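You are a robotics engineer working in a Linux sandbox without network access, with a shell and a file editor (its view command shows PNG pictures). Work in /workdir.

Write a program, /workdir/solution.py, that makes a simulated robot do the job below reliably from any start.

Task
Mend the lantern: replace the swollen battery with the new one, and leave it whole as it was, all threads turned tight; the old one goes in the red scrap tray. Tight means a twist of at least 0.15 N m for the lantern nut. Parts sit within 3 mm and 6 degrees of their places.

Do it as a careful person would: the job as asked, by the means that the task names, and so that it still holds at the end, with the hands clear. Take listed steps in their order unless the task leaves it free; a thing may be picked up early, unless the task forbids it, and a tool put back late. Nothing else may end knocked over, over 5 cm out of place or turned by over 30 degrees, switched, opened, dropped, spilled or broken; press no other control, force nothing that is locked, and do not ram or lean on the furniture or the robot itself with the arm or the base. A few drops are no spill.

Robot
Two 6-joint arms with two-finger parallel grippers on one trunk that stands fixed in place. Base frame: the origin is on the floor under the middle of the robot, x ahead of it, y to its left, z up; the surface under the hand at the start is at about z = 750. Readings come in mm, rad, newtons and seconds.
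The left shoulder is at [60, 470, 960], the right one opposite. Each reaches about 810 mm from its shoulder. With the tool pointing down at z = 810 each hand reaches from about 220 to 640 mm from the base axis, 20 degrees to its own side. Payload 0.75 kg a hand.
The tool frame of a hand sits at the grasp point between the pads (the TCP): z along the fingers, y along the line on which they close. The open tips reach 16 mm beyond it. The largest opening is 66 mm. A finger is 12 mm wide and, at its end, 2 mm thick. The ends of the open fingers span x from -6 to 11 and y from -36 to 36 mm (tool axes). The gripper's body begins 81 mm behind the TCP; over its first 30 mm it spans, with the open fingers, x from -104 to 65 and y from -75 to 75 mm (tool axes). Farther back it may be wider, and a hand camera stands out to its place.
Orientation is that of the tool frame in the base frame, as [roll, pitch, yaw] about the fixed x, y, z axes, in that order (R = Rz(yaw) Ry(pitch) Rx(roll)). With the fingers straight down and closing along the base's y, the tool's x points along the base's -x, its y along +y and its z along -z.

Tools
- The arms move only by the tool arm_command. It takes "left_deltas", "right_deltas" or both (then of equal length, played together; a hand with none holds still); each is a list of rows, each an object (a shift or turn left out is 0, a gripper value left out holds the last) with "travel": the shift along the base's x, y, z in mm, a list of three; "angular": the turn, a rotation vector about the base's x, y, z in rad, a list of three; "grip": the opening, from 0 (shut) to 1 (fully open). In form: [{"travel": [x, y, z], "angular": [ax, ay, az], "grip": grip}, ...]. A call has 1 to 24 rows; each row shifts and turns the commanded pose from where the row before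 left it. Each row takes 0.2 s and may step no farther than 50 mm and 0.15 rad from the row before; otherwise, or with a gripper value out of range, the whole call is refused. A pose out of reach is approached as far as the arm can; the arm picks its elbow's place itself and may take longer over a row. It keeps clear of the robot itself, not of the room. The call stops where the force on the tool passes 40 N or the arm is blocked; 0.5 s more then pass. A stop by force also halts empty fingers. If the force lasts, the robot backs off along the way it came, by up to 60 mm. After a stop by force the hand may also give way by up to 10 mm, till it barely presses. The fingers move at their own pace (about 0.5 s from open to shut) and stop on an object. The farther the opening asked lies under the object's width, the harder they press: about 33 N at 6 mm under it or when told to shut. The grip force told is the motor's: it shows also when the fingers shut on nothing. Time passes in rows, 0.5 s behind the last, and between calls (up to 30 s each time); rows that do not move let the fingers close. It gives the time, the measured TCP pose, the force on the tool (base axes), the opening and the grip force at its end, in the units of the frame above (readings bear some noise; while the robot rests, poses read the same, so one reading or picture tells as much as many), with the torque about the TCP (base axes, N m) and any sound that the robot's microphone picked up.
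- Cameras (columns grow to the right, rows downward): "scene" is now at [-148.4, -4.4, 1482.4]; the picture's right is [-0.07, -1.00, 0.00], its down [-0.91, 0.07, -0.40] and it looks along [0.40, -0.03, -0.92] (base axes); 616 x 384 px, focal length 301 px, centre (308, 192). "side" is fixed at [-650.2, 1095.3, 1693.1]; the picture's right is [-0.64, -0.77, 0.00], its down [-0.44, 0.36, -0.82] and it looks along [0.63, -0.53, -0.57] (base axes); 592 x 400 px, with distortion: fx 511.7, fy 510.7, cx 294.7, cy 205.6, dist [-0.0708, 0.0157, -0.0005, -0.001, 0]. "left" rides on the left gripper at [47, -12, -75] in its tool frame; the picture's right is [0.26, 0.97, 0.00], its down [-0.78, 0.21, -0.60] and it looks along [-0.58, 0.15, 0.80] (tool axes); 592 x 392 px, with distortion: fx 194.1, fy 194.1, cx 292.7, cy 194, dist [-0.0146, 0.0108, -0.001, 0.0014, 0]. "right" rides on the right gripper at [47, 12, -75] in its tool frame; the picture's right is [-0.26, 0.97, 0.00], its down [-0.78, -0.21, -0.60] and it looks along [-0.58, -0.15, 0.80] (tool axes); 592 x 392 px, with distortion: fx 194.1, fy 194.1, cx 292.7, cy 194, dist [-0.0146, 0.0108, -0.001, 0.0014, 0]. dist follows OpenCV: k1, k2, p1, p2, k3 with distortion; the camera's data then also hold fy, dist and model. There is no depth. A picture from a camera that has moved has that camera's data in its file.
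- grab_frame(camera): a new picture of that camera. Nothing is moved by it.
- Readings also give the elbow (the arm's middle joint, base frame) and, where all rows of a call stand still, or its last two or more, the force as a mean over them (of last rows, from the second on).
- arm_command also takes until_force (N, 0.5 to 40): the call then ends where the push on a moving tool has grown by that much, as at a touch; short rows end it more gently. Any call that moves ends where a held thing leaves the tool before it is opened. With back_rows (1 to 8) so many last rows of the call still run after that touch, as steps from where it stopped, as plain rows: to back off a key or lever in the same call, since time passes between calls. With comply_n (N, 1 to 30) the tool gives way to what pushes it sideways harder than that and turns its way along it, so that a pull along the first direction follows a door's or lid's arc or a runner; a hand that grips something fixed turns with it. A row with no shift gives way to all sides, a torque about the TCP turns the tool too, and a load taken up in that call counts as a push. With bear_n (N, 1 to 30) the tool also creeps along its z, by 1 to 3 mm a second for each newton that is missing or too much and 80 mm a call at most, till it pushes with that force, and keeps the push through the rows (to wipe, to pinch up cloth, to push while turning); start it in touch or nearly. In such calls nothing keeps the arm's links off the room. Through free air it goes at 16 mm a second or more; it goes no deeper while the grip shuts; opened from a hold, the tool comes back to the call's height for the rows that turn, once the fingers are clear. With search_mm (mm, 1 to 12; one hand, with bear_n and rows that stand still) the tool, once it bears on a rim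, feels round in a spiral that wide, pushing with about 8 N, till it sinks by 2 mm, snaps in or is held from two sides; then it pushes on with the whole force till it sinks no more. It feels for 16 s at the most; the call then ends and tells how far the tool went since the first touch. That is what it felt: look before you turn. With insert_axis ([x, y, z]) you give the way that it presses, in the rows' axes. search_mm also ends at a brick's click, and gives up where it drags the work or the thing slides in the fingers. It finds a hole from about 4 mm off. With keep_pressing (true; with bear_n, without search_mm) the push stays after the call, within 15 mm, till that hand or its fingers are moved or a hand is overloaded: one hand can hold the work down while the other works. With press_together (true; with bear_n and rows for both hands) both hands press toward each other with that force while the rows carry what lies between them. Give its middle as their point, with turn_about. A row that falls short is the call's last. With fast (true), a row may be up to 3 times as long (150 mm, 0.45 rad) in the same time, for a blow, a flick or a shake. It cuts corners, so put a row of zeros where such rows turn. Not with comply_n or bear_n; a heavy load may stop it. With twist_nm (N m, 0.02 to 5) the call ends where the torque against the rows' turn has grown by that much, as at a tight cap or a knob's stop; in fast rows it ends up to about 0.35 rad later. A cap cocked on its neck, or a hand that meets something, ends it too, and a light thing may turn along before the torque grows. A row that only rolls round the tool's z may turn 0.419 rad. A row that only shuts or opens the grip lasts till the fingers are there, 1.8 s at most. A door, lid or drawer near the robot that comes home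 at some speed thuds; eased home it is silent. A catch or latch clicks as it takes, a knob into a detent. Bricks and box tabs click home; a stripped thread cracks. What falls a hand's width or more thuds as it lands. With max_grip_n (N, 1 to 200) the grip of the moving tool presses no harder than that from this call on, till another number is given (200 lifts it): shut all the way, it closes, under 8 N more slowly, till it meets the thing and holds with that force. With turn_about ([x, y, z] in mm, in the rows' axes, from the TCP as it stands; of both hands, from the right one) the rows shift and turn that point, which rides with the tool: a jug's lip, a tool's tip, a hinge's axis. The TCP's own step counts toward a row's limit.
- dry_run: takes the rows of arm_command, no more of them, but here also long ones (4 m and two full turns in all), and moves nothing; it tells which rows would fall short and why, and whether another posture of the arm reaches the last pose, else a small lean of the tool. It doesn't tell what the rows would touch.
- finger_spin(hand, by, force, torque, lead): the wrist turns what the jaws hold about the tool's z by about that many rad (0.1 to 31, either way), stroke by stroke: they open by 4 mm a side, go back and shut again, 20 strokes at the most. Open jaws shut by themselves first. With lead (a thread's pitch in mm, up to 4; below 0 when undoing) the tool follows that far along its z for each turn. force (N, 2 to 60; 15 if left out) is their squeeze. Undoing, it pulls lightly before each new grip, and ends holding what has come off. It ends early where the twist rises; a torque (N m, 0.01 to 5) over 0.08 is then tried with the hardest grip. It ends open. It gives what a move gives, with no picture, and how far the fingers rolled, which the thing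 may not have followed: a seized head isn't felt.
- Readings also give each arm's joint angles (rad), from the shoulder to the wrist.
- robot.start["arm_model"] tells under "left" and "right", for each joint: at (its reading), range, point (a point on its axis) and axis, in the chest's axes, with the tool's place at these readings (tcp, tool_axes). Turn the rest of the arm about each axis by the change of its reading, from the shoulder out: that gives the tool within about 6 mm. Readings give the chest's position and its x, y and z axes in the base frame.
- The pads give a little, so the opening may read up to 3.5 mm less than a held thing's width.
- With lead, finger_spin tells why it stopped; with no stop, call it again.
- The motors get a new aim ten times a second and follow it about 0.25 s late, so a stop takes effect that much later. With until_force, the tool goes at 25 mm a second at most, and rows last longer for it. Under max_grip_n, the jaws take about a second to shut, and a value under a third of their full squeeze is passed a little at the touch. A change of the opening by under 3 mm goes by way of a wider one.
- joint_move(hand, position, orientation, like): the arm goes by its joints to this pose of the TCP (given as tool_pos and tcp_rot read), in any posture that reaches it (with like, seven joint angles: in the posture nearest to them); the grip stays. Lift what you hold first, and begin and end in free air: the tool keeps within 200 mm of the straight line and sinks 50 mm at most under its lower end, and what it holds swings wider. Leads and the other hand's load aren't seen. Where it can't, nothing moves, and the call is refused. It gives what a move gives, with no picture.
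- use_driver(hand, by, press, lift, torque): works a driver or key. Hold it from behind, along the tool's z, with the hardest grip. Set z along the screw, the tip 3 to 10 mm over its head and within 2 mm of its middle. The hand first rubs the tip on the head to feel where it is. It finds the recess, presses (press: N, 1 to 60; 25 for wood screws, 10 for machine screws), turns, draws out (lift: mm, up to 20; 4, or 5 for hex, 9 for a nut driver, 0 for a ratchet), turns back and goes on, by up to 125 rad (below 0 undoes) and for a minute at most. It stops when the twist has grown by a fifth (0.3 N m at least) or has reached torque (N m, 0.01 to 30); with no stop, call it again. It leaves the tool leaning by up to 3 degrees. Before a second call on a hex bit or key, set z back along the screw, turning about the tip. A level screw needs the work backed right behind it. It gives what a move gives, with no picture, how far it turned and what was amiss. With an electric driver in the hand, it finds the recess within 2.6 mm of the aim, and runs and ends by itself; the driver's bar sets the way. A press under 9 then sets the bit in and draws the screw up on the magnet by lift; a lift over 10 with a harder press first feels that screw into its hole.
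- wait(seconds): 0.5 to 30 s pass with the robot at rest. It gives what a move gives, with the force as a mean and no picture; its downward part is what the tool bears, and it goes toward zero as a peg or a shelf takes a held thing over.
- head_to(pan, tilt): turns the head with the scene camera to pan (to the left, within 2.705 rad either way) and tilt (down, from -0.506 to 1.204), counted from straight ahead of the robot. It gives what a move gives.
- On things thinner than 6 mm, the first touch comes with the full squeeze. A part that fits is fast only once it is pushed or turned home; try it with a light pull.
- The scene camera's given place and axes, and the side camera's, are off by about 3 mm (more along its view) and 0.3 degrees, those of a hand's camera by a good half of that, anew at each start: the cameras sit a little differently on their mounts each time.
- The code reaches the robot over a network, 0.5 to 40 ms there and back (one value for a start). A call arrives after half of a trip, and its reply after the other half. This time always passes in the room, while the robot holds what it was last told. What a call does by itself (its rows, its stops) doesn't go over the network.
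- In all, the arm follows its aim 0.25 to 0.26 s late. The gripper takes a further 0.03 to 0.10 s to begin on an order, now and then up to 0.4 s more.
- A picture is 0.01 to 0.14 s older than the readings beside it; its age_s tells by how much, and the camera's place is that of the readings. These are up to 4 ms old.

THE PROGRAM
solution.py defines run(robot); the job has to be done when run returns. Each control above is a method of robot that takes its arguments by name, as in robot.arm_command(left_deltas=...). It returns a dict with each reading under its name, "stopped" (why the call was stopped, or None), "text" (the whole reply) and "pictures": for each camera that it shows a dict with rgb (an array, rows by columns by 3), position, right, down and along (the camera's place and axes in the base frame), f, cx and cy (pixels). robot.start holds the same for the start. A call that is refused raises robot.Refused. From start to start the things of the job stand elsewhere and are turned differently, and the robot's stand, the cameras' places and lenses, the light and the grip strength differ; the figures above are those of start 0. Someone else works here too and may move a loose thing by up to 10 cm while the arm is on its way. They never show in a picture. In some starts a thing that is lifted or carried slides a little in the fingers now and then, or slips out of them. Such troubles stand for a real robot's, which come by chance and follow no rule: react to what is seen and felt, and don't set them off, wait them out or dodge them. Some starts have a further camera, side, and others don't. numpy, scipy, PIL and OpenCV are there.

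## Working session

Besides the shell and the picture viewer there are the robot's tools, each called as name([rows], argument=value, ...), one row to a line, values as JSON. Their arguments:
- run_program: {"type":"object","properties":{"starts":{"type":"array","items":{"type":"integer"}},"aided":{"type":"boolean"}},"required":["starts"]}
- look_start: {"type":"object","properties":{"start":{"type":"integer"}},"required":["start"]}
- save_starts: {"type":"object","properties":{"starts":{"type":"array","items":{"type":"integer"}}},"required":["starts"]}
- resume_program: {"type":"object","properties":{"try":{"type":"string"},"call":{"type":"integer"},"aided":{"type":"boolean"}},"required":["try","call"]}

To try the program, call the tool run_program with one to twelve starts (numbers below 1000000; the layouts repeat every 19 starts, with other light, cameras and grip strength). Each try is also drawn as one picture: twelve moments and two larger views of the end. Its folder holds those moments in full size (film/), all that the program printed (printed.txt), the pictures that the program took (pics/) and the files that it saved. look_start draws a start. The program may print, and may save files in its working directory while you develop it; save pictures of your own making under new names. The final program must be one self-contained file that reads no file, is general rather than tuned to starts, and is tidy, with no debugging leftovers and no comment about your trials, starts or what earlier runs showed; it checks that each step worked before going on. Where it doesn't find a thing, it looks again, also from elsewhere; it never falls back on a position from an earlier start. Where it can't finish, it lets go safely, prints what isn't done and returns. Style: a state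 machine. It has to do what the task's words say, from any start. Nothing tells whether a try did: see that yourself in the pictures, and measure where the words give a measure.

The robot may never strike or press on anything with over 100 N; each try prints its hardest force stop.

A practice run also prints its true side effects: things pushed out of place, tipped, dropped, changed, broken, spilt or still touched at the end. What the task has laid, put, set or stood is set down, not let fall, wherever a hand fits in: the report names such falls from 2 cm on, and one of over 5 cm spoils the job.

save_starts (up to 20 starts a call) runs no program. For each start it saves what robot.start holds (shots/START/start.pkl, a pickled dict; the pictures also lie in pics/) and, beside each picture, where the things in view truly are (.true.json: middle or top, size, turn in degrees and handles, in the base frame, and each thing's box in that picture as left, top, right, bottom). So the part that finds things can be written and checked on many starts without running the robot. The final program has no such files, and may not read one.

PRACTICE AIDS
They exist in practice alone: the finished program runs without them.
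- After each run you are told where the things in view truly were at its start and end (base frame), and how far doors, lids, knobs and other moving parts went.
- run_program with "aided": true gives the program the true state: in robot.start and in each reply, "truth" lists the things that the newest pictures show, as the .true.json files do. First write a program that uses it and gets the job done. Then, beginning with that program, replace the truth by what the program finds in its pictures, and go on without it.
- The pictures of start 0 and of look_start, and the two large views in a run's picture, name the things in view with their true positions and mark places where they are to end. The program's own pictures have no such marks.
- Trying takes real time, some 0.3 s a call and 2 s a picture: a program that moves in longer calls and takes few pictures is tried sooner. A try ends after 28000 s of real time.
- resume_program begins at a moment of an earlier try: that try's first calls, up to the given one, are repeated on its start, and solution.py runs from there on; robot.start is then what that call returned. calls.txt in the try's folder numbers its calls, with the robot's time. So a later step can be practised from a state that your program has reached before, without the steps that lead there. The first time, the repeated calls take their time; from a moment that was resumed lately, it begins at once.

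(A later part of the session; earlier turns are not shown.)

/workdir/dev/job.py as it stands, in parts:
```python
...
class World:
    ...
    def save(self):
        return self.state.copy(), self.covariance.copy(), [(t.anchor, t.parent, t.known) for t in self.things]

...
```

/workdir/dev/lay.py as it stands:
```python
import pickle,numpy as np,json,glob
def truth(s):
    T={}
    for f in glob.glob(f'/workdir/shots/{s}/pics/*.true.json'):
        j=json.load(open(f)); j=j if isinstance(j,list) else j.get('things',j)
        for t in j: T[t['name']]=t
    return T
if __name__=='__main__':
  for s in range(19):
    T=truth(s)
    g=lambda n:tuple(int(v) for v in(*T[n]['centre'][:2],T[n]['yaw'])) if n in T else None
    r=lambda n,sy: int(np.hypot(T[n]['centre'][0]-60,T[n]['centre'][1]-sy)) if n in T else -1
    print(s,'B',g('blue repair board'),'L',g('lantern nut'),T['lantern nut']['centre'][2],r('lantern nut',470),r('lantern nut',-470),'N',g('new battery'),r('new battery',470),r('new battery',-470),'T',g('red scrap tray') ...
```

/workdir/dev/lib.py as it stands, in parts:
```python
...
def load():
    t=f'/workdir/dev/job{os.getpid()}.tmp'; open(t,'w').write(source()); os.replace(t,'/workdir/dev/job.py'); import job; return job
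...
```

View /workdir/runs/038_start845/film.png

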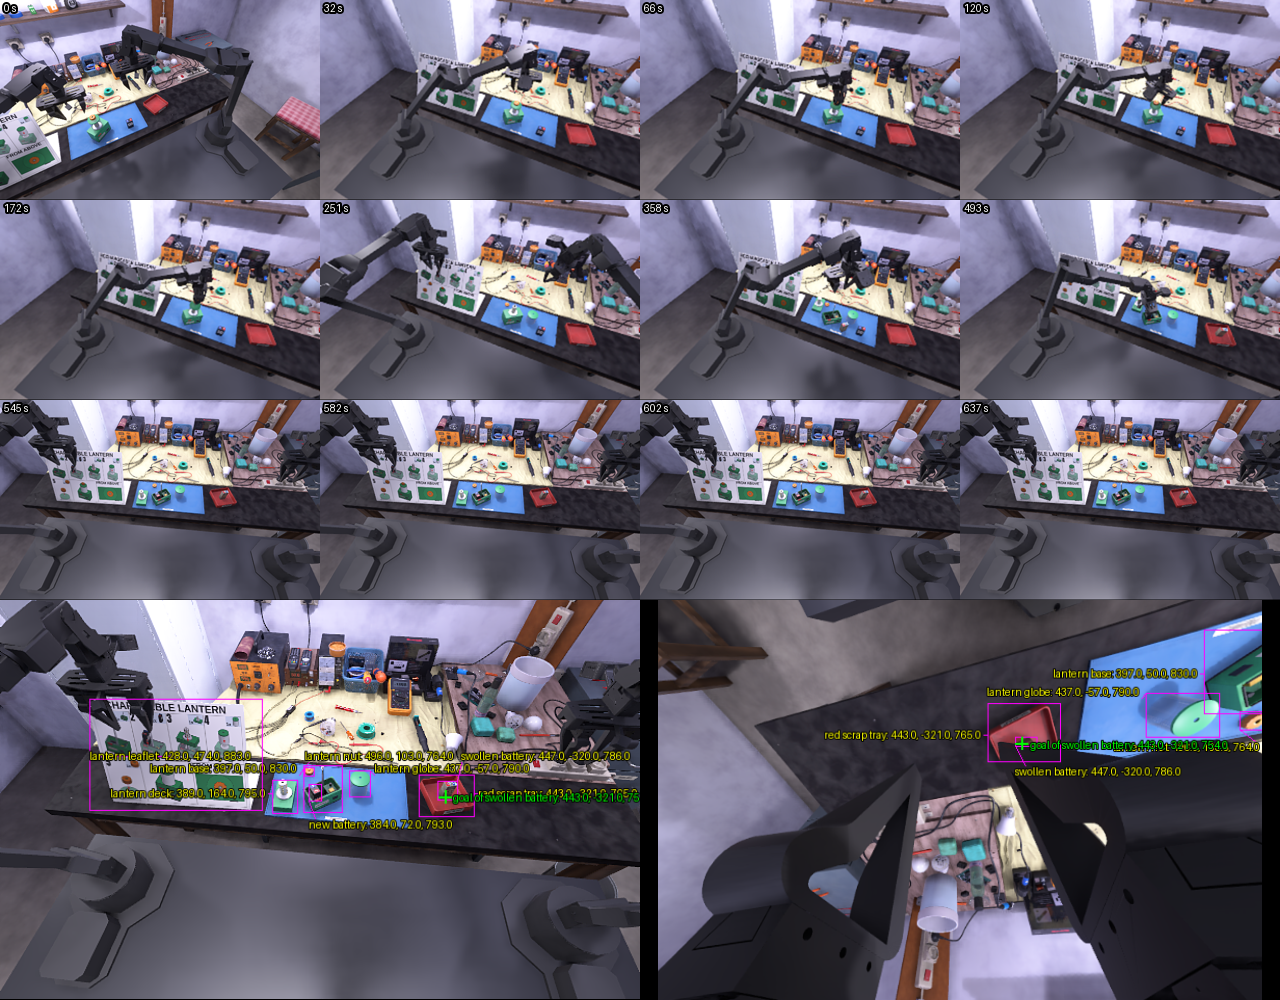

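```bash
cd /workdir; cat dev/t_311.py; cat dev/vw.py; cat dev/lib.py | head -80; ls runs/038_start733/pics | wc -l; ls runs/038_start733/pics | grep png | tr '\n' ' ' | cut -c1-3000; grep -n "head_to" runs/038_start733/calls.txt; grep -n head_to runs/038_start845/calls.txt
```

```text
from lib import *
import numpy as np, cv2, json
J=load(); np.set_printoptions(linewidth=200,suppress=True,precision=2)
D='/workdir/runs/034_start311/pics/'
def pic(n):
    d=json.load(open(D+n+'.json')); d['rgb']=cv2.imread(D+n+'.png')[...,::-1]; return d
w=J.World(); head=J.Camera(w,np.eye(4),[.005]*3+[3,3,4])
for t,h in ((w.deck,50),(w.globe,74),(w.nut,142)): t.put(J.upright(J.Z*h),J.SEATED,w.base)
def gaze(n,*want,first=False):
    p=J.Picture(pic(n)); head.anchor=p.given; seen=[]
    if first: w.note_changes(p)
    for t in w.things:
        if not t.parent and (t.known or t in want) and (head.oriented or t is w.board):
            if w.locate(p,head,t,t in want): seen+=t.family(); head.oriented=True
    print(n,[(t.name,t.pose()[:3,3]) for t in seen]); return p
gaze('009_scene',w.board,w.tray,w.base,w.new,first=True); gaze('012_scene')
for t,xy in ((w.deck,(411,276)),(w.globe,(467,145)),(w.nut,(492,323))): t.put(J.upright((*xy,756),J.yaw_of(w.board.pose())),J.SLIDING*2)
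w.old.put(J.upright((348,-6,776),-1.57),J.SLIDING); w.old.lose()
p=gaze('285_scene',first=True)
print([(t.name,t.doubtful) for t in w.things])
for t,T in ((w.old,J.upright((348,-6,756),-1.57)),(w.new,w.new.pose())):
    px=p.project(J.apply(J.inverse(head.pose())@T,J.CORE)); print(t.name,'tint',p.read(p.tint,px).mean())
print('guesses',[(g[:3,3],g[2,2]) for g in w.guesses(p,head,w.old)])
for n in ('287_scene','289_scene','291_scene','293_scene'):
    p=gaze(n,*([w.old] if n!='287_scene' else []),first=True); print(w.old.known,w.old.pose(),w.old.hint)
im=overlay(J,w,p,head,pic('293_scene')['rgb'],7)
cv2.imwrite('/workdir/v/a.png',im[135*7:230*7,205*7:360*7,::-1])
w.old.put(J.upright((348,-6,776),-1.57),J.SLIDING); w.old.lose()
f=w.fit
def fit(*a):
    r=f(*a); print('   fit',w.old.pose()[:3,3],w.old.pose()[2,2].round(1),r); return r
w.fit=fit
p=J.Picture(pic('289_scene')); print(w.locate(p,head,w.old,True))
w.old.put(J.upright((348,-6,776),-1.57),J.SLIDING); w.old.lose()
p=J.Picture(pic('291_scene')); print(w.locate(p,head,w.old,True))
import pickle,numpy as np,cv2,glob
from lib import load
J=load()
def views(run):
    out=[]
    with open(f'/workdir/runs/{run}/views.pkl','rb') as f:
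        while True:
            try: out.append(pickle.load(f))
            except EOFError: return out
def rgb(v): return cv2.imdecode(v['jpg'],1)
def pic(v): return J.Picture(dict(v['pic'],rgb=rgb(v)))
def rect(v,T,o,u,w,ur,wr,s=6):
    """picture warped onto plane o+a*u+b*w of frame T"""
    a,b=np.meshgrid(np.arange(ur[0],ur[1],1/s),np.arange(wr[1],wr[0],-1/s))
    P=np.array(o)+a[...,None]*u+b[...,None]*w
    px=pic(v).project(J.apply(J.inverse(v['cam'])@T,P))
    im=cv2.remap(rgb(v),px.astype(np.float32),None,cv2.INTER_CUBIC)
    for k in range(int(np.ceil(ur[0]/10))*10,ur[1],10): im[::6,int((k-ur[0])*s)]=(255,255,0) if k else (255,0,255)
    for k in range(int(np.ceil(wr[0]/10))*10,wr[1],10): im[min(int((wr[1]-k)*s),len(im)-1),::6]=(255,255,0) if k else (255,0,255)
    cv2.putText(im,str(v['n']),(2,12),0,.45,(255,255,255),1)
    return im
H=dict(base=74.5,deck=39,globe=34,nut=8,battery=32,board=-1.5,tray=15)
def gauge(v):
    """estimate = G @ truth, from the board"""
    tr=v['truth'].get('blue repair board'); T=v['things']['repair board']
    if not tr: return None
    A=J.upright(tr['centre'],np.radians(tr['yaw']))@J.pose((0,0,1.5)); 
    if abs(J.wrap(J.yaw_of(A)-J.yaw_of(T)))>2: A=A@J.upright((0,0,0),np.pi)
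    G=T@J.inverse(A); G[2,3]=0
    return G
def true(v,name):
    tr=v['truth'].get(name); G=gauge(v)
    if not tr or G is None or 'centre' not in tr: return None
    return G@J.upright(tr['centre'],np.radians(tr['yaw']))@J.pose((0,0,-H[name.split()[-1]]))
import glob,os,sys,pickle,json
sys.path.insert(0,'/workdir'); sys.path.insert(0,'/workdir/dev')
def source(): return ''.join(open(f).read() for f in sorted(glob.glob('/workdir/src/?_*.py')))
def load():
    t=f'/workdir/dev/job{os.getpid()}.tmp'; open(t,'w').write(source()); os.replace(t,'/workdir/dev/job.py'); import job; return job
def overlay(J,w,p,cam,rgb,s=2,text=''):
    import cv2,numpy as np
    im=cv2.resize(np.ascontiguousarray(np.asarray(rgb)[...,:3]),None,fx=s,fy=s,interpolation=cv2.INTER_CUBIC)
    for t,f in w.outline(p,cam,[t for t in w.things if t.known]):
        rows,Jm,off,found,reach,st=w.measure(p,cam,t,f,0)
        uv,_=p.trace(J.moved(J.inverse(cam.pose())@t.pose(),f.edges))
        for q,o,fo,k in zip(uv,off,found,st):
            c=(255,255,0) if fo and abs(o)<.6+f.blur and k else (255,140,0) if fo and abs(o)<.6+f.blur else (255,0,255)
            cv2.circle(im,tuple(int(v) for v in np.round((q+.5)*s-.5)),1,c,-1)
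    cv2.putText(im,text,(4,18),0,.55,(255,255,255),3); cv2.putText(im,text,(4,18),0,.55,(0,0,0),1)
    return im
260
000_left.png 000_right.png 000_scene.png 000_side.png 010_scene.png 012_scene.png 015_left.png 019_left.png 021_left.png 028_left.png 037_left.png 045_left.png 057_left.png 062_left.png 072_left.png 074_left.png 083_left.png 095_left.png 098_left.png 104_left.png 113_left.png 121_left.png 127_left.png 135_left.png 138_left.png 144_left.png 147_left.png 149_left.png 156_left.png 160_left.png 164_left.png 167_left.png 173_left.png 177_left.png 180_left.png 182_left.png 190_left.png 194_left.png 198_left.png 200_left.png 210_left.png 216_left.png 220_left.png 222_left.png 230_left.png 235_left.png 239_left.png 242_left.png 244_left.png 250_left.png 253_left.png 257_left.png 259_left.png 266_left.png 270_left.png 277_right.png 279_right.png 281_right.png 288_right.png 301_scene.png 303_scene.png 305_scene.png 309_right.png 311_right.png 313_right.png 319_right.png 323_right.png 327_right.png 329_right.png 339_right.png 343_right.png 349_left.png 351_left.png 359_left.png 362_left.png 366_left.png 368_left.png 384_left.png 389_left.png 392_left.png 394_left.png 400_left.png 404_left.png 414_scene.png 416_scene.png 419_left.png 421_left.png 423_left.png 430_left.png 437_left.png 441_left.png 448_left.png 473_left.png 477_left.png 480_left.png 482_left.png 490_left.png 495_left.png 498_left.png 505_left.png 526_left.png 530_left.png 533_left.png 535_left.png 541_left.png 545_left.png 548_left.png 551_left.png 556_left.png 558_left.png 563_left.png 567_left.png 575_left.png 584_left.png 586_left.png 593_left.png 601_left.png 603_left.png 611_left.png 613_left.png 620_left.png 624_left.png 641_left.png 643_left.png 654_left.png 661_left.png 670_left.png 676_left.png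 688_scene.png 690_scene.png 
7:7 10.2 s head_to
9:9 14.3 s head_to
263:263 364.8 s head_to
265:265 366.2 s head_to
267:267 367.7 s head_to
370:370 529.8 s head_to
372:372 531.1 s head_to
635:635 868.9 s head_to
637:637 870.2 s head_to
7:7 10.5 s head_to
9:9 19.8 s head_to
362:362 523.6 s head_to
364:364 525.1 s head_to
375:375 542.5 s head_to
377:377 544.6 s head_to
379:379 546.0 s head_to
390:390 563.1 s head_to
392:392 564.5 s head_to
403:403 581.9 s head_to
405:405 583.3 s head_to
416:416 600.7 s head_to
418:418 602.1 s head_to
429:429 619.5 s head_to
431:431 620.8 s head_to
```

```bash
cd /workdir; ls runs/038_start845/pics | grep png | tail -50 | tr '\n' ' '; python - <<'E'
import glob
from PIL import Image, ImageDraw
def sheet(fs,out,cols=3,w=520):
    ims=[]
    for f,crop in fs:
        im=Image.open(f).convert('RGB')
        if crop: im=im.crop(crop)
        im=im.resize((w,int(w*im.size[1]/im.size[0])),Image.LANCZOS); ImageDraw.Draw(im).text((4,4),f.split('/')[-1],fill='yellow'); ims.append(im)
    h=max(i.size[1] for i in ims); o=Image.new('RGB',(cols*w,h*((len(ims)+cols-1)//cols)))
    for k,i in enumerate(ims): o.paste(i,(k%cols*w,k//cols*h))
    o.save(out)
D='runs/038_start733/pics/'
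sheet([(D+n+'.png',(200,150,400,280) if 'scene' in n else None) for n in '010_scene 303_scene 400_left 404_left 414_scene 419_left 421_left 423_left 690_scene'.split()],'v/a.png')
D='runs/038_start845/pics/'
fs=sorted(glob.glob(D+'*.png')); k=[i for i,f in enumerate(fs) if 'scene' in f]
print([fs[i][-14:] for i in k])
i=k[3]
sheet([(f,(200,150,400,280) if 'scene' in f else None) for f in [f for f in fs if '2'<f.split('/')[-1]<'26' and 'left' in f][-3:]+fs[i-2:i+4]],'v/b.png')
E
```

```text
252_left.png 255_left.png 259_left.png 261_left.png 267_left.png 271_left.png 277_right.png 279_right.png 292_right.png 298_right.png 301_right.png 304_right.png 314_right.png 318_right.png 322_right.png 324_right.png 330_right.png 333_right.png 335_right.png 344_right.png 348_right.png 353_left.png 355_left.png 365_left.png 368_left.png 371_left.png 373_left.png 388_left.png 392_left.png 395_left.png 397_left.png 406_scene.png 408_scene.png 411_left.png 419_scene.png 421_scene.png 423_scene.png 426_left.png 434_scene.png 436_scene.png 439_left.png 447_scene.png 449_scene.png 452_left.png 460_scene.png 462_scene.png 465_left.png 473_scene.png 475_scene.png 478_left.png ['/000_scene.png', '/009_scene.png', '/012_scene.png', '/406_scene.png', '/408_scene.png', '/419_scene.png', '/421_scene.png', '/423_scene.png', '/434_scene.png', '/436_scene.png', '/447_scene.png', '/449_scene.png', '/460_scene.png', '/462_scene.png', '/473_scene.png', '/475_scene.png']
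```

View /workdir/v/a.png

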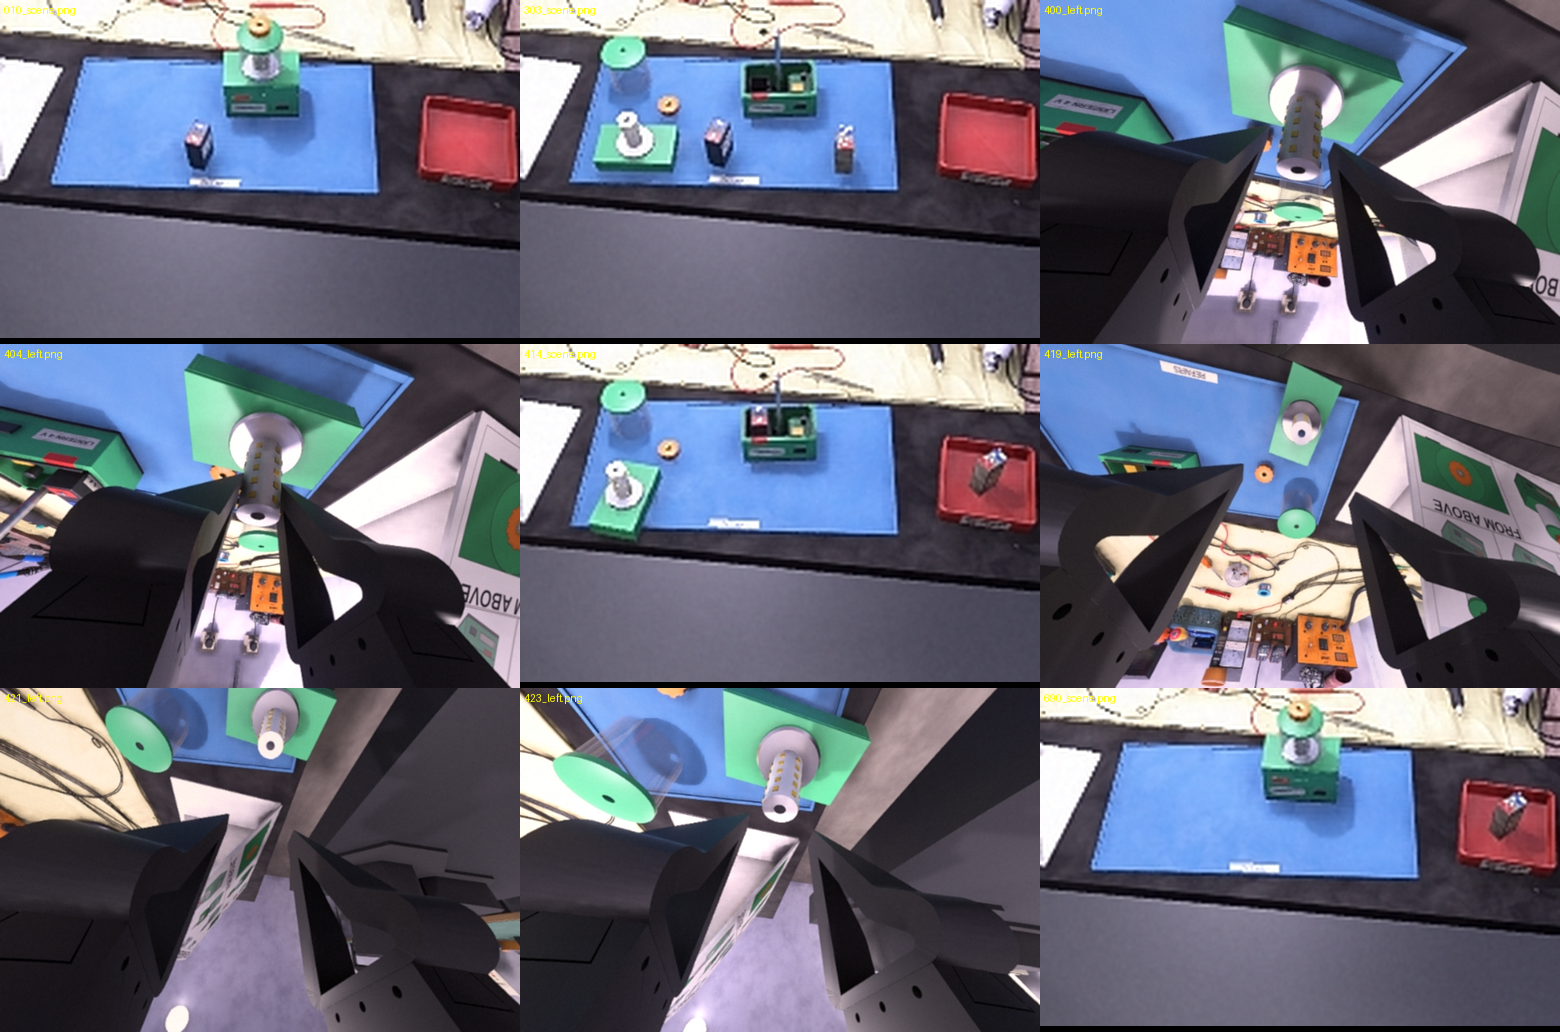

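View /workdir/v/b.png

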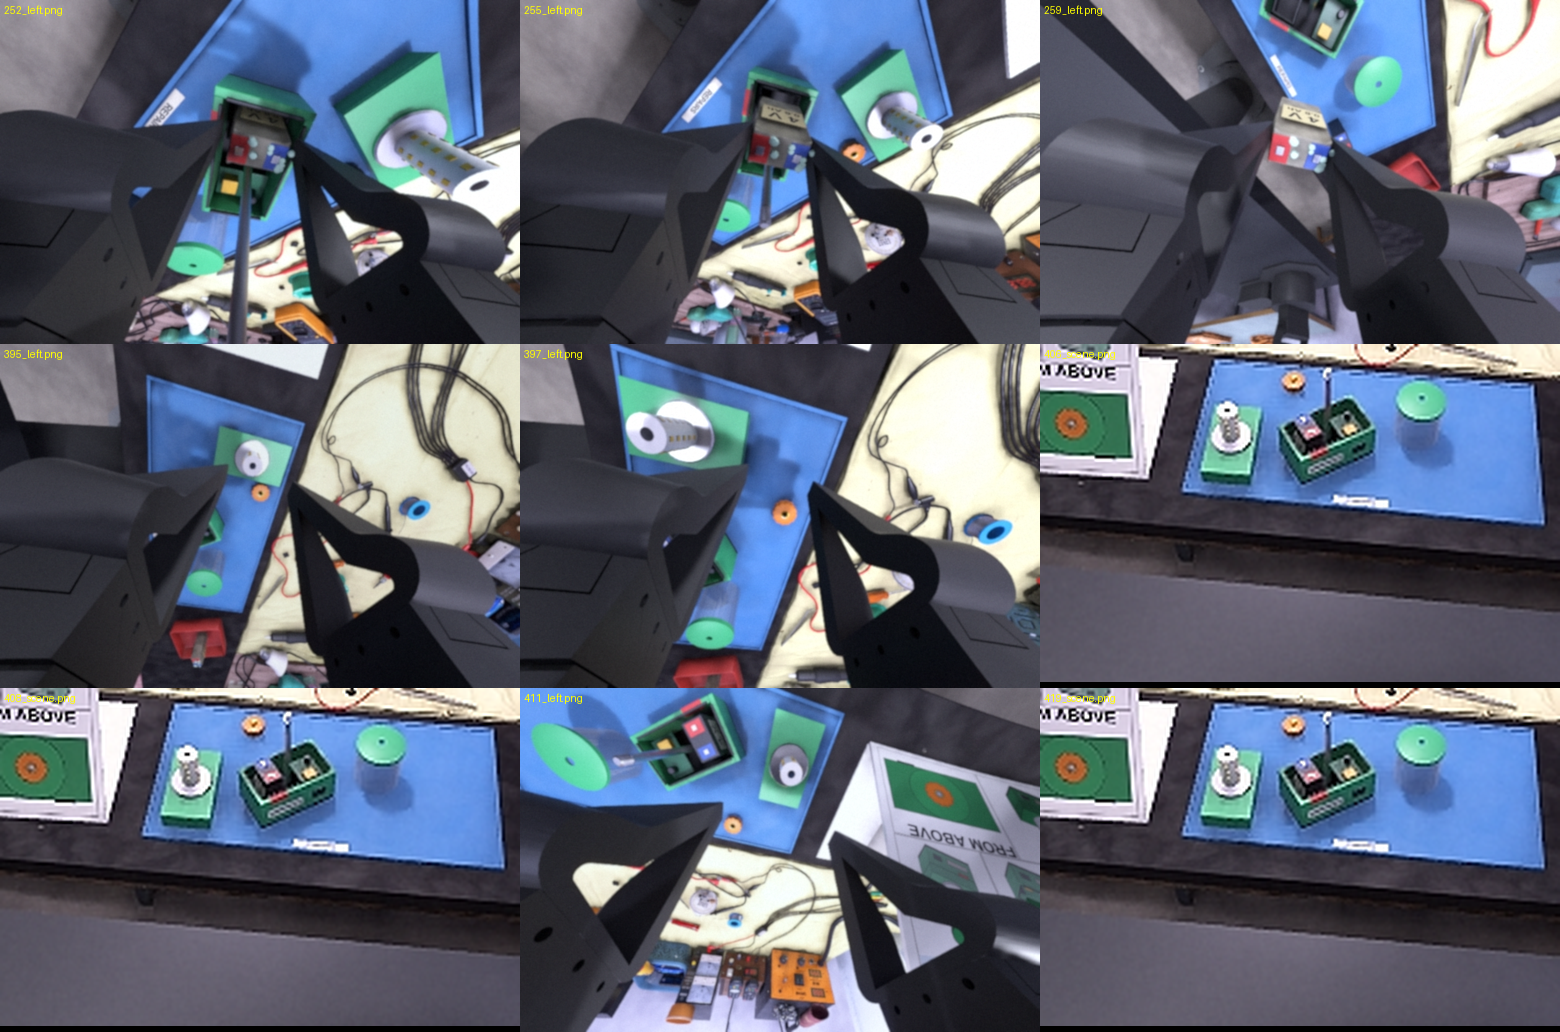

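```bash
cd /workdir/dev; cat t_191.py; cat t_fuzz.py; cat t_plan.py | head -60; cat hooks.py
```

```text
from ck import *
import numpy as np,time,sys
np.set_printoptions(linewidth=200,suppress=True,precision=2)
job=ck('035_start191','start_nut'); w=job.world; nut=w.nut; B=w.base.pose(); print(B[:3,3],nut.pose()[:3,3],[(t.name,t.parent and t.parent.name) for t in w.things[2:]])
job.planner.slack=1
def one():
    h=job.planner.holds(nut,[job.place_of(nut)]); m=h and job.planner.move(nut,h,job.planner.spots(nut),None,0)
    return f'{m.arm.side[0]}{np.arccos(-m.hold[2,2]):.1f} ' if m else '  -  ' if not h else ' h-  '
print('real',one())
for r in (70,85,100):
    row=[]
    for a in np.arange(8)*np.pi/4:
        T=J.upright(B[:3,3]+[r*np.cos(a),r*np.sin(a),0]); nut.put(T,J.SLIDING); row.append(one())
    print(r,*row)
for a in (np.pi/2,np.pi*3/4,np.pi):
  T=J.upright(B[:3,3]+[85*np.cos(a),85*np.sin(a),0]); nut.put(T,J.SLIDING); pts=job.planner.obstacles(nut); g=J.gripper_solids(38); arm=job.left
  o=[]
  for c,h in J.holds_of(nut):
    P=T@h; o.append([min(J.room(g,arm.in_reach(J.raised(P,l)),pts) for l in (0,40,80)),J.room(g,P,pts),np.linalg.norm(arm.wrist(P)),np.linalg.norm(arm.wrist(P)[:2]),arm.bend(P),arm.bend(J.raised(P,40)),arm.heading(P)[1],c])
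  print(np.array(sorted(o)[::-1][:4]))
from lib import *
J=load(); from job import *
import time
np.set_printoptions(linewidth=200,suppress=True,precision=0)
for s in eval(sys.argv[1]):
    rng=np.random.default_rng(s)
    class Rb: start=pickle.load(open(f'/workdir/shots/0/start.pkl','rb'))
    j=Job(Rb); w=j.world; P=j.planner
    while True:
        B=upright((rng.uniform(315,485),rng.uniform(-5,215),756),np.pi/2+rng.uniform(-.07,.07)); w.board.put(B,SLIDING)
        w.tray.put(upright((rng.uniform(300,490),B[1,3]-rng.uniform(300,350),750),rng.uniform(0,7)),SLIDING)
        w.base.put(B@upright((rng.uniform(-140,140),rng.uniform(-55,55),0),np.pi+rng.uniform(-1.05,1.05)),SLIDING)
        w.new.put(B@upright((rng.uniform(-188,160),rng.uniform(-82,82),0),rng.uniform(0,7)),SLIDING)
        if w.base.pose()[1,3]>20 and apart(w.base.pose(),w.new.pose())>92 and w.on_board(w.base.points(),4).all(): break
    j.right.parked=True; P.leaflet=rng.uniform(225,280)
    out=[f"base{w.base.pose()[:2,3]} new{w.new.pose()[:2,3]}"]; t0=time.time(); bad=[]
    def carry(thing,places,next_arm=None):
        m=places() and P.move(thing,P.holds(thing,[j.place_of(thing)]),places(),next_arm,0)
        if not m: return False
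        thing.put(m.place.local,SEATED,m.place.parent); out.append(f"{thing.name.split()[-1][:3] if 'batt' not in thing.name else thing.name[:3]}:{m.arm.side[0]}{np.arcsin(m.hold[2,0]):.1f}"+('' if not m.place.parent else '>'))
        for a in j.arms: a.parked=a is not m.arm
        return True
    def shift(v,a): w.base.put(shifted(w.base.pose(),v),SLIDING); out.append(f'shift{v[:2]}')
    j.carry=carry; j.shift_lantern=shift
    def seats(): j.seats[w.old]=j.seats[w.new]=Place(upright((-27,0,5)),w.base,LIP+3); w.old.put(upright((-27,0,5)),SEATED,w.base)
    def nut():
        a,lo,hi=j.wrench(); j.take=lambda *a:None; j.fetch_nut(a)
    for k,step in enumerate((j.gain_room,j.wrench,lambda:j.set_aside(w.nut,(w.old,w.deck,w.globe)),j.remove_globe,j.remove_deck,seats,j.scrap_old_battery,j.fit_new_battery,j.fit_deck,j.fit_globe,nut)):
        for P.slack in range(5):
            try: step(); break
            except Setback as e: err=e
        else: bad.append(f'FAIL {k} {err}'); break
        if P.slack: bad.append(f'slack{P.slack}@{k}')
    if bad or 'shift' in ' '.join(out): print(s,*bad,*out,f'{time.time()-t0:.0f}s',flush=True)
from lib import *
J=load(); from job import *
import time
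from lay import truth
np.set_printoptions(linewidth=200,suppress=True,precision=0)
ims=[]
for s in map(int,sys.argv[1:] or range(19)):
    class Rb: start=pickle.load(open(f'/workdir/shots/{s}/start.pkl','rb'))
    T=truth(s); j=Job(Rb); w=j.world; P=j.planner
    h=j.head; p=Picture(Rb.start['pictures']['scene']); h.anchor=p.given
    for t in (w.board,w.tray): w.locate(p,h,t,True)
    for t,n in ((w.base,'lantern nut'),(w.new,'new battery')): t.put(upright((*T[n]['centre'][:2],756),np.radians(T[n]['yaw'])),SLIDING)
    j.right.parked=True; P.leaflet=w.find_leaflet(p,h)
    im=np.full((300,460,3),255,np.uint8); ims.append(im)
    def draw(t,c=(255,0,0)):
        pts=t.points() if t is not w.board else apply(t.pose(),[[210,105,0],[210,-105,0],[-210,-105,0],[-210,105,0]])
        q=apply(inverse(pose(w.board.pose()[:3,3])),pts); cv2.polylines(im,[cv2.convexHull(np.c_[230-q[:,1],150-q[:,0]].astype(np.int32))],True,c,1)
    for t in (w.board,w.base,w.new): draw(t,(0,0,0))
    cv2.putText(im,str(s),(5,20),0,.6,(0,0,0))
    out=[f"wall {P.leaflet:.0f}"]; t0=time.time()
    def carry(thing,places,next_arm=None):
        m=places() and P.move(thing,P.holds(thing,[j.place_of(thing)]),places(),next_arm,0)
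        if not m: return False
        thing.put(m.place.local,SEATED,m.place.parent); out.append(f"{thing.name.split()[-1][:3] if 'batt' not in thing.name else thing.name[:3]}:{m.arm.side[0]}{np.arcsin(m.hold[2,0]):.1f}{'n' if abs(m.hold[0,1])>.9 and 'batt' in thing.name else ''}"+(f"{pose_of(m.place)[:2,3]}" if not m.place.parent else '>'))
        if not m.place.parent: draw(thing)
        for a in j.arms: a.parked=a is not m.arm
        return True
    j.carry=carry
    try:
        a,lo,hi=j.wrench(); out.append(f'sweep {hi-lo:.1f}')
        j.set_aside(w.nut,(w.old,w.deck,w.globe)); j.remove_globe(); j.remove_deck()
        j.seats[w.old]=j.seats[w.new]=Place(upright((-27,0,5)),w.base,LIP+3); w.old.put(upright((-27,0,5)),SEATED,w.base)
        j.scrap_old_battery(); j.fit_new_battery(); j.fit_deck(); j.fit_globe()
    except Setback as e: out.append('FAIL '+str(e))
    print(s,*out,f'{time.time()-t0:.0f}s',flush=True)
from tools import sheet; sheet(ims,4,'/workdir/v/a.png',s=.8)
"""development hooks: logging, overlays, checkpoints"""
import pickle,os,sys,time,traceback,io
import numpy as np, cv2
from lib import overlay
np.set_printoptions(linewidth=200,suppress=True,precision=1)
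class Proxy:
    def __init__(s,robot,n=0,log=None): s._r=robot; s.n=n; s.start=robot.start; s.Refused=robot.Refused; s.truth={}; s.t=0; s.rgb=None; s.last=None; s.f=log; s.limit=9999; s.keys=set()
    def __getattr__(s,k):
        f=getattr(s._r,k)
        def call(**kw):
            s.n+=1; r=f(**kw); s.t=r.get('time',s.t)
            if k=='grab_frame':
                s.truth={t['name']:t for t in r.get('truth',[])}; s.rgb=r['pictures'][kw['camera']]['rgb']; s.pic=r['pictures'][kw['camera']]
            else:
                s.last=r
                for side in ('left','right'):
                    rows=kw.get(side+'_deltas')
                    if rows:
                        tr=sum(np.array(x.get('travel',[0,0,0]),float) for x in rows); an=sum(np.array(x.get('angular',[0,0,0]),float) for x in rows)
                        with open('raw.txt','a') as o: print(f"#{s.n} {side[0]} n{len(rows)} d{tr} a{(an*1000).round()} -> {r[side+'_tool_pos']} j{(np.array(r[side+'_joint angles'])[[0,1,3,4,5,6]]*1000).round().astype(int)} g{r[side+'_finger_gap']} F{r[side+'_force']} T{r[side+'_wrist_torque'][2]}",'SHORT '+r['text'][:200] if 'short' in r['text'] or 'reach' in r['text'] else '',file=o)
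            if s.n>=s.limit: raise SystemExit
            for key in r:
                if key not in s.keys: s.keys.add(key); print('   KEY',key,file=open('keys.txt','a'))
            for l in str(r.get('text','')).splitlines():
                if any(w in l.lower() for w in ('sound','crack','thud','click','microphone','heard')): print(f'   #{s.n} {k} STOP/SOUND TEXT',l[:200],file=s.f,flush=True)
            if r.get('stopped') or r.get('sound'): print(f'   #{s.n} {k} STOP/SOUND',r.get('stopped'),r.get('sound'),file=s.f,flush=True)
            return r
        return call
def install(J,robot,resume=None,first=None,verbose=True,images=True,limit=9999,drops=None,chance=0,moves=None,slipped=None):
    shapes={n:getattr(J,n) for n in 'BOARD TRAY BASE DECK GLOBE NUT NEW OLD'.split()}
    log=open('log.txt','w'); px=Proxy(robot,log=log); px.limit=limit
    def say(*a): print(f'#{px.n} t{px.t:.0f}',*a,file=log,flush=True)
    class P(pickle.Pickler):
        def persistent_id(s,o):
            if o is px: return 'robot'
            for n,v in shapes.items():
                if o is v: return n
    class U(pickle.Unpickler):
        def persistent_load(s,i): return px if i=='robot' else shapes[i]
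        def find_class(s,m,n): return getattr(J,n) if hasattr(J,n) and m in('job','solution','__main__',J.__name__) else super().find_class(m,n)
    def desc(T): return f"{T[:3,3]} y{np.degrees(J.yaw_of(T)):.1f} t{np.degrees(np.arccos(min(1,abs(T[2,2])))):.1f}"
    def tell(job,things):
        out=[]
        for t in things:
            tr=px.truth.get({'repair board':'blue repair board','scrap tray':'red scrap tray'}.get(t.name,t.name)); T=t.pose()
            if not tr or 'centre' not in tr: out.append(t.name.split()[-1][:5]+'?'); continue
            h=dict(base=74.5,deck=39,globe=34,nut=8,battery=32,board=-1.5,tray=15)[t.name.split()[-1]]
            per=t.shape.period; d=np.degrees(J.wrap((J.yaw_of(T)-np.radians(tr['yaw']))*2*np.pi/per)*per/2/np.pi) if per else 0
            out.append(f"{t.name.split()[-1][:5] if 'batt' not in t.name else t.name[:3]}{J.apply(T,[0,0,h])-tr['centre']}{d:.0f}"+(f" tilt{tr['tilt']}/{np.degrees(np.arccos(min(1,T[2,2]))):.0f}" if tr['tilt'] or T[2,2]<.9995 else ''))
        return ' '.join(out)
    def wrap_(cls,name,after):
        f=getattr(cls,name)
        def g(s,*a,**k):
            t0=time.process_time(); r=f(s,*a,**k); after(s,r,time.process_time()-t0,*a,**k); return r
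        g.__name__=name; setattr(cls,name,g)
    def uncovered(job,arm):
        p=J.Picture(px.pic)
        for h in J.finger_hulls(arm.gap) if arm else (): p.cover(J.apply(J.inverse(arm.camera.local()),h))
        return p
    def seen(job,r,dt,*a,**k):
        arm=a[0] if isinstance(a[0],J.Arm) else None
        say('  look',arm.side[0]+' '+desc(arm.pose()@J.pose(axes=J.DOWN))+f' g{arm.gap}' if arm else 'head',f'{dt:.1f}s |',tell(job,r))
        with open('views.pkl','ab') as o: pickle.dump(dict(n=px.n,cam=job.view[1].pose(),pic={k:v for k,v in px.pic.items() if k!='rgb'},jpg=cv2.imencode('.png',np.asarray(px.rgb))[1],things={t.name:t.pose() for t in job.world.things if t.known},truth=px.truth,tool=arm and arm.pose(),gap=arm and arm.gap),o)
        if images:
            os.makedirs('ov',exist_ok=True); cv2.imwrite(f'ov/{px.n:04d}.jpg',overlay(J,job.world,uncovered(job,arm),job.view[1],px.rgb,2,f'{px.n}')[...,::-1],[1,88])
    wrap_(J.Hands,'look',seen); wrap_(J.Hands,'gaze',seen)
    def lined(arm,r,dt,goal,*a,**k):
        T=arm.pose()
        if verbose: say('    line',arm.side[0],goal[:3,3],'err',T[:3,3]-goal[:3,3],(J.turn_of(T@J.inverse(goal))*1000).round(),'F',px.last[arm.side+'_force'])
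    wrap_(J.Arm,'line',lined)
    wrap_(J.Arm,'grip',lambda arm,r,dt,g: say('    grip',g,'->',arm.gap))
    wrap_(J.Planner,'move',lambda s,r,dt,th,*a,**k: say('  plan',th.name,r and (r.arm.side,f'lean {np.arcsin(r.hold[2,0]):.2f}',desc(J.pose_of(r.place))),f'{dt:.1f}s'))
    wrap_(J.Hands,'lower',lambda s,r,dt,arm,g,a,b,*c: say(f'  lower {a:.1f}..{b:.1f} -> {r:.1f}'))
    wrap_(J.Job,'turn_nut',lambda s,r,dt,arm,*a,**k: say('  turn',np.round(a,2).tolist(),f'thread {s.thread:.2f} nutz {(J.inverse(s.world.base.pose())@s.world.nut.pose())[2,3]:.1f} yaw {np.degrees(J.yaw_of(s.world.base.pose())):.1f} gap {arm.gap} tq',r))
    wrap_(J.Job,'inch_nut',lambda s,r,dt,*a: say('  firm',round(r,2),np.round(s.firm_twists,2).tolist()))
    wrap_(J.Job,'shift_lantern',lambda s,r,dt,*a: say('  SHIFTED',a,'offset',s.offset,'spare',s.spare_reach(s.nearer_arm())))
    wrap_(J.Job,'lost_yaw',lambda s,r,dt: say(f'  lost yaw {r:.2f}'))
    wrap_(J.Job,'pull_nut',lambda s,r,dt,arm: say('  pull: in hand',bool(arm.load)))
    wrap_(J.World,'find_leaflet',lambda s,r,dt,*a: say('  leaflet',r))
    f1=J.World.locate
    def loc(w,p,c,t,search=False):
        d=t.doubtful; r=f1(w,p,c,t,search)
        if t.doubtful and not d: say('  DOUBT',t.name)
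        return r
    J.World.locate=loc
    wrap_(J.Hands,'seat',lambda s,r,dt,arm,pl,*a: say('  seated' if r else '  NOT SEATED',arm.load.name,(arm.load.pose()-J.pose_of(pl))[:3,3],f'{np.degrees(J.yaw_of(arm.load.pose()@J.inverse(J.pose_of(pl)))):.1f}'))
    def truly(t):
        tr=px.truth.get(t.name); return tr and (tr.get('centre'),'yaw',tr.get('yaw'),'tilt',tr.get('tilt'))
    wrap_(J.Job,'retrieve',lambda s,r,dt,t: say('RETRIEVED',t.name,t.parent and t.parent.name,J.apply(t.pose(),[0,0,32 if 'batt' in t.name else 0]),'axis',(t.pose()[:3,2]*100).round(),'truly',truly(t)))
    wrap_(J.Hands,'peer',lambda s,r,dt,t,*a: say('  peer',t.name,r and (t.local()[:3,3],round(J.yaw_of(t.local()),2)),'truly',truly(t)))
    wrap_(J.World,'fills_tray',lambda s,r,dt,*a: say('  tray filled',r))
    f0=J.Job.recover
    def rec(s):
        say('RECOVER')
        try: f0(s)
        except Exception as e: say('SETBACK recover',repr(e)); raise
    J.Job.recover=rec
    import inspect,re
    src=inspect.getsource(J.Job) if J.__name__=='job' else None
    states=re.findall(r'def (\w+)\(self\)',src[src.index('# States'):src.index('# Parts')]) if src else []
    for name in set(states):
        def mk(name,f):
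            def g(s):
                say('STATE',name); v=s.view; s.view=None; st=s.state; s.state=None
                with open(f'ck_{px.n:04d}_{name}.pkl','wb') as o: P(o).dump((px.n,name,s))
                s.view=v; s.state=st
                for th,dx,dy,dyaw in px.moves.pop(name,[]):
                    if th=='first_yaw': s.first_yaw+=dyaw; continue
                    th=getattr(s.world,th); th.anchor=J.nudged(th.anchor,np.array([0,0,dyaw,dx,dy,0.])); say('PRACTICE MOVE',th.name)
                try: return f(s)
                except Exception as e: say('SETBACK',name,repr(e)); raise
            g.__name__=name; return g
        if callable(getattr(J.Job,name,None)): setattr(J.Job,name,mk(name,getattr(J.Job,name)))
    # practice troubles: drops={'new':[(lift,kick),..]} lets a thing go during its next lifts; moves={'state':[(thing,dx,dy,dyaw)]} shifts the belief
    rng=np.random.default_rng(int(abs(robot.start['right_force'][0]*1000+robot.start['right_tool_pos'][0]*10))); drops={k:list(v) for k,v in (drops or {}).items()}; armed={}; count=[0]
    send0=J.Arm.send
    def send(arm,rows):
        t=arm.load
        if not t: armed.pop(arm.side,None); return send0(arm,rows)
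        key=[k for k in 'nut globe deck new old'.split() if getattr(t.world,k) is t][0]
        if arm.side not in armed:
            plan=drops[key].pop(0) if drops.get(key) else (rng.uniform(20,110),rng.uniform(0,12)) if rng.random()<chance and count[0]<3 else None
            armed[arm.side]=plan and (arm.reading[2,3]+plan[0],plan[1],plan[0],*(plan[2:] or (70,0)))
        plan=armed[arm.side]
        if plan:
            z=arm.reading[2,3]+np.cumsum([r.get('travel',[0,0,0])[2] for r in rows]); far=np.cumsum([np.hypot(*r.get('travel',[0,0,0])[:2]) for r in rows])
            k=np.flatnonzero((z>plan[0]+12)|(far>plan[3]))
            if len(k):
                k=k[0]; armed[arm.side]=None; count[0]+=1; a=rng.uniform(0,7); over=t.world.base.known and J.apart(t.pose(),t.world.base.pose())<40 and far[k]<plan[3]
                kick=np.array([np.cos(a),np.sin(a),0])*plan[1]*(not over)
                rest=rows[k+1:]; rows=[dict(r) for r in rows[:k+1]]; rows[k]['travel']=(rows[k].get('travel',0*kick)+kick).tolist(); opening=dict(grip=min(1,(arm.gap+(12 if plan[4] else 7))/66)); rows[k].update({} if plan[4] else opening)
                for r in rest[::-1]: arm.command=J.pose(arm.command[:3,3]-r.get('travel',[0,0,0]),J.turn(-np.array(r.get('angular',[0,0,0]),float))@arm.command[:3,:3])
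                arm.command=J.shifted(arm.command,kick)
                if plan[4]:
                    v=arm.command[:3,1]*plan[4]/5; rows+=[dict(angular=v.tolist())]*5+[J.STILL,opening,J.STILL,dict(travel=[0,0,40])]; arm.command=J.pose(arm.command[:3,3]+J.Z*40,J.turn(5*v)@arm.command[:3,:3])
                send0(arm,rows+[J.STILL,J.STILL]); send0(arm,[dict(grip=0)])
                say('PRACTICE DROP',key,f'lift {arm.reading[2,3]-plan[0]+plan[2]:.0f} far {far[k]:.0f}'); raise J.Setback('practice drop')
        return send0(arm,rows)
    if drops or chance: J.Arm.send=send
    px.moves=moves or {}
    px.say=say; px.desc=desc
    if resume:
        px.n,name,job=U(open(resume,'rb')).load(); job.state=getattr(job,first or name); job.tries.clear()
        if slipped:
            side,key,px.n=slipped; arm=getattr(job,side); t=getattr(job.world,key)
            for a in job.arms: a.take(robot.start); a.command=a.reading; a.parked=a is not arm
            t.put(J.inverse(J.pose(J.Z*t.shape.grip.height,J.DOWN)),J.GRIPPED,arm.tool); arm.load=t; arm.opening=t.shape.grip.opening
            job.recover()
        return job
    return J.Job(px)
```

```bash
cd /workdir; python - <<'E'
import glob,json,numpy as np
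from PIL import Image, ImageDraw
D='runs/038_start733/pics/'
for f in sorted(glob.glob(D+'*left.json')):
    n=int(f.split('/')[-1][:3])
    if 195<n<245 or 390<n<450:
        d=json.load(open(f)); a=np.array(d['along']); r=np.array(d['right'])
        print(n,np.round(d['position']),'right yaw',round(np.degrees(np.arctan2(r[1],r[0]))))
fs=[D+n+'_left.png' for n in '210 216 220 222 230 235 239 400 404 423 430 437'.split()]
o=Image.new('RGB',(4*400,3*400))
for k,f in enumerate(fs):
    im=Image.open(f).convert('RGB').crop((200,30,400,230)).resize((400,400),Image.LANCZOS); ImageDraw.Draw(im).text((4,4),f[-12:],fill='red'); o.paste(im,(k%4*400,k//4*400))
o.save('v/a.png')
E
sed -n 360,372p runs/038_start733/calls.txt
```

```text
198 [331.  60. 999.] right yaw 113
200 [331.  59. 969.] right yaw 113
210 [333.  59. 928.] right yaw 112
216 [ 333.   59. 1038.] right yaw 113
220 [ 225.  242. 1055.] right yaw 109
222 [222. 243. 901.] right yaw 108
230 [225. 240. 879.] right yaw 107
235 [227. 239. 921.] right yaw 108
239 [ 330.   70. 1018.] right yaw 107
242 [ 375.  170. 1010.] right yaw 26
244 [376. 167. 932.] right yaw 24
392 [ 228.  242. 1003.] right yaw 109
394 [228. 240. 919.] right yaw 108
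400 [227. 239. 880.] right yaw 108
404 [226. 238. 900.] right yaw 108
419 [ 256.  259. 1020.] right yaw 106
421 [295. 196. 999.] right yaw -172
423 [292. 196. 918.] right yaw -173
430 [293. 196. 880.] right yaw -172
437 [292. 198. 898.] right yaw -172
441 [ 333.   58. 1045.] right yaw 114
448 [ 333.   59. 1033.] right yaw 113
360 517.2 s arm_command
361 518.8 s arm_command
362 518.8 s grab_frame
363 521.4 s arm_command
364 522.1 s arm_command
365 523.1 s arm_command
366 524.0 s arm_command
367 526.0 s arm_command
368 528.0 s arm_command
369 528.7 s joint_move
370 529.8 s head_to
371 529.8 s grab_frame
372 531.1 s head_to
```

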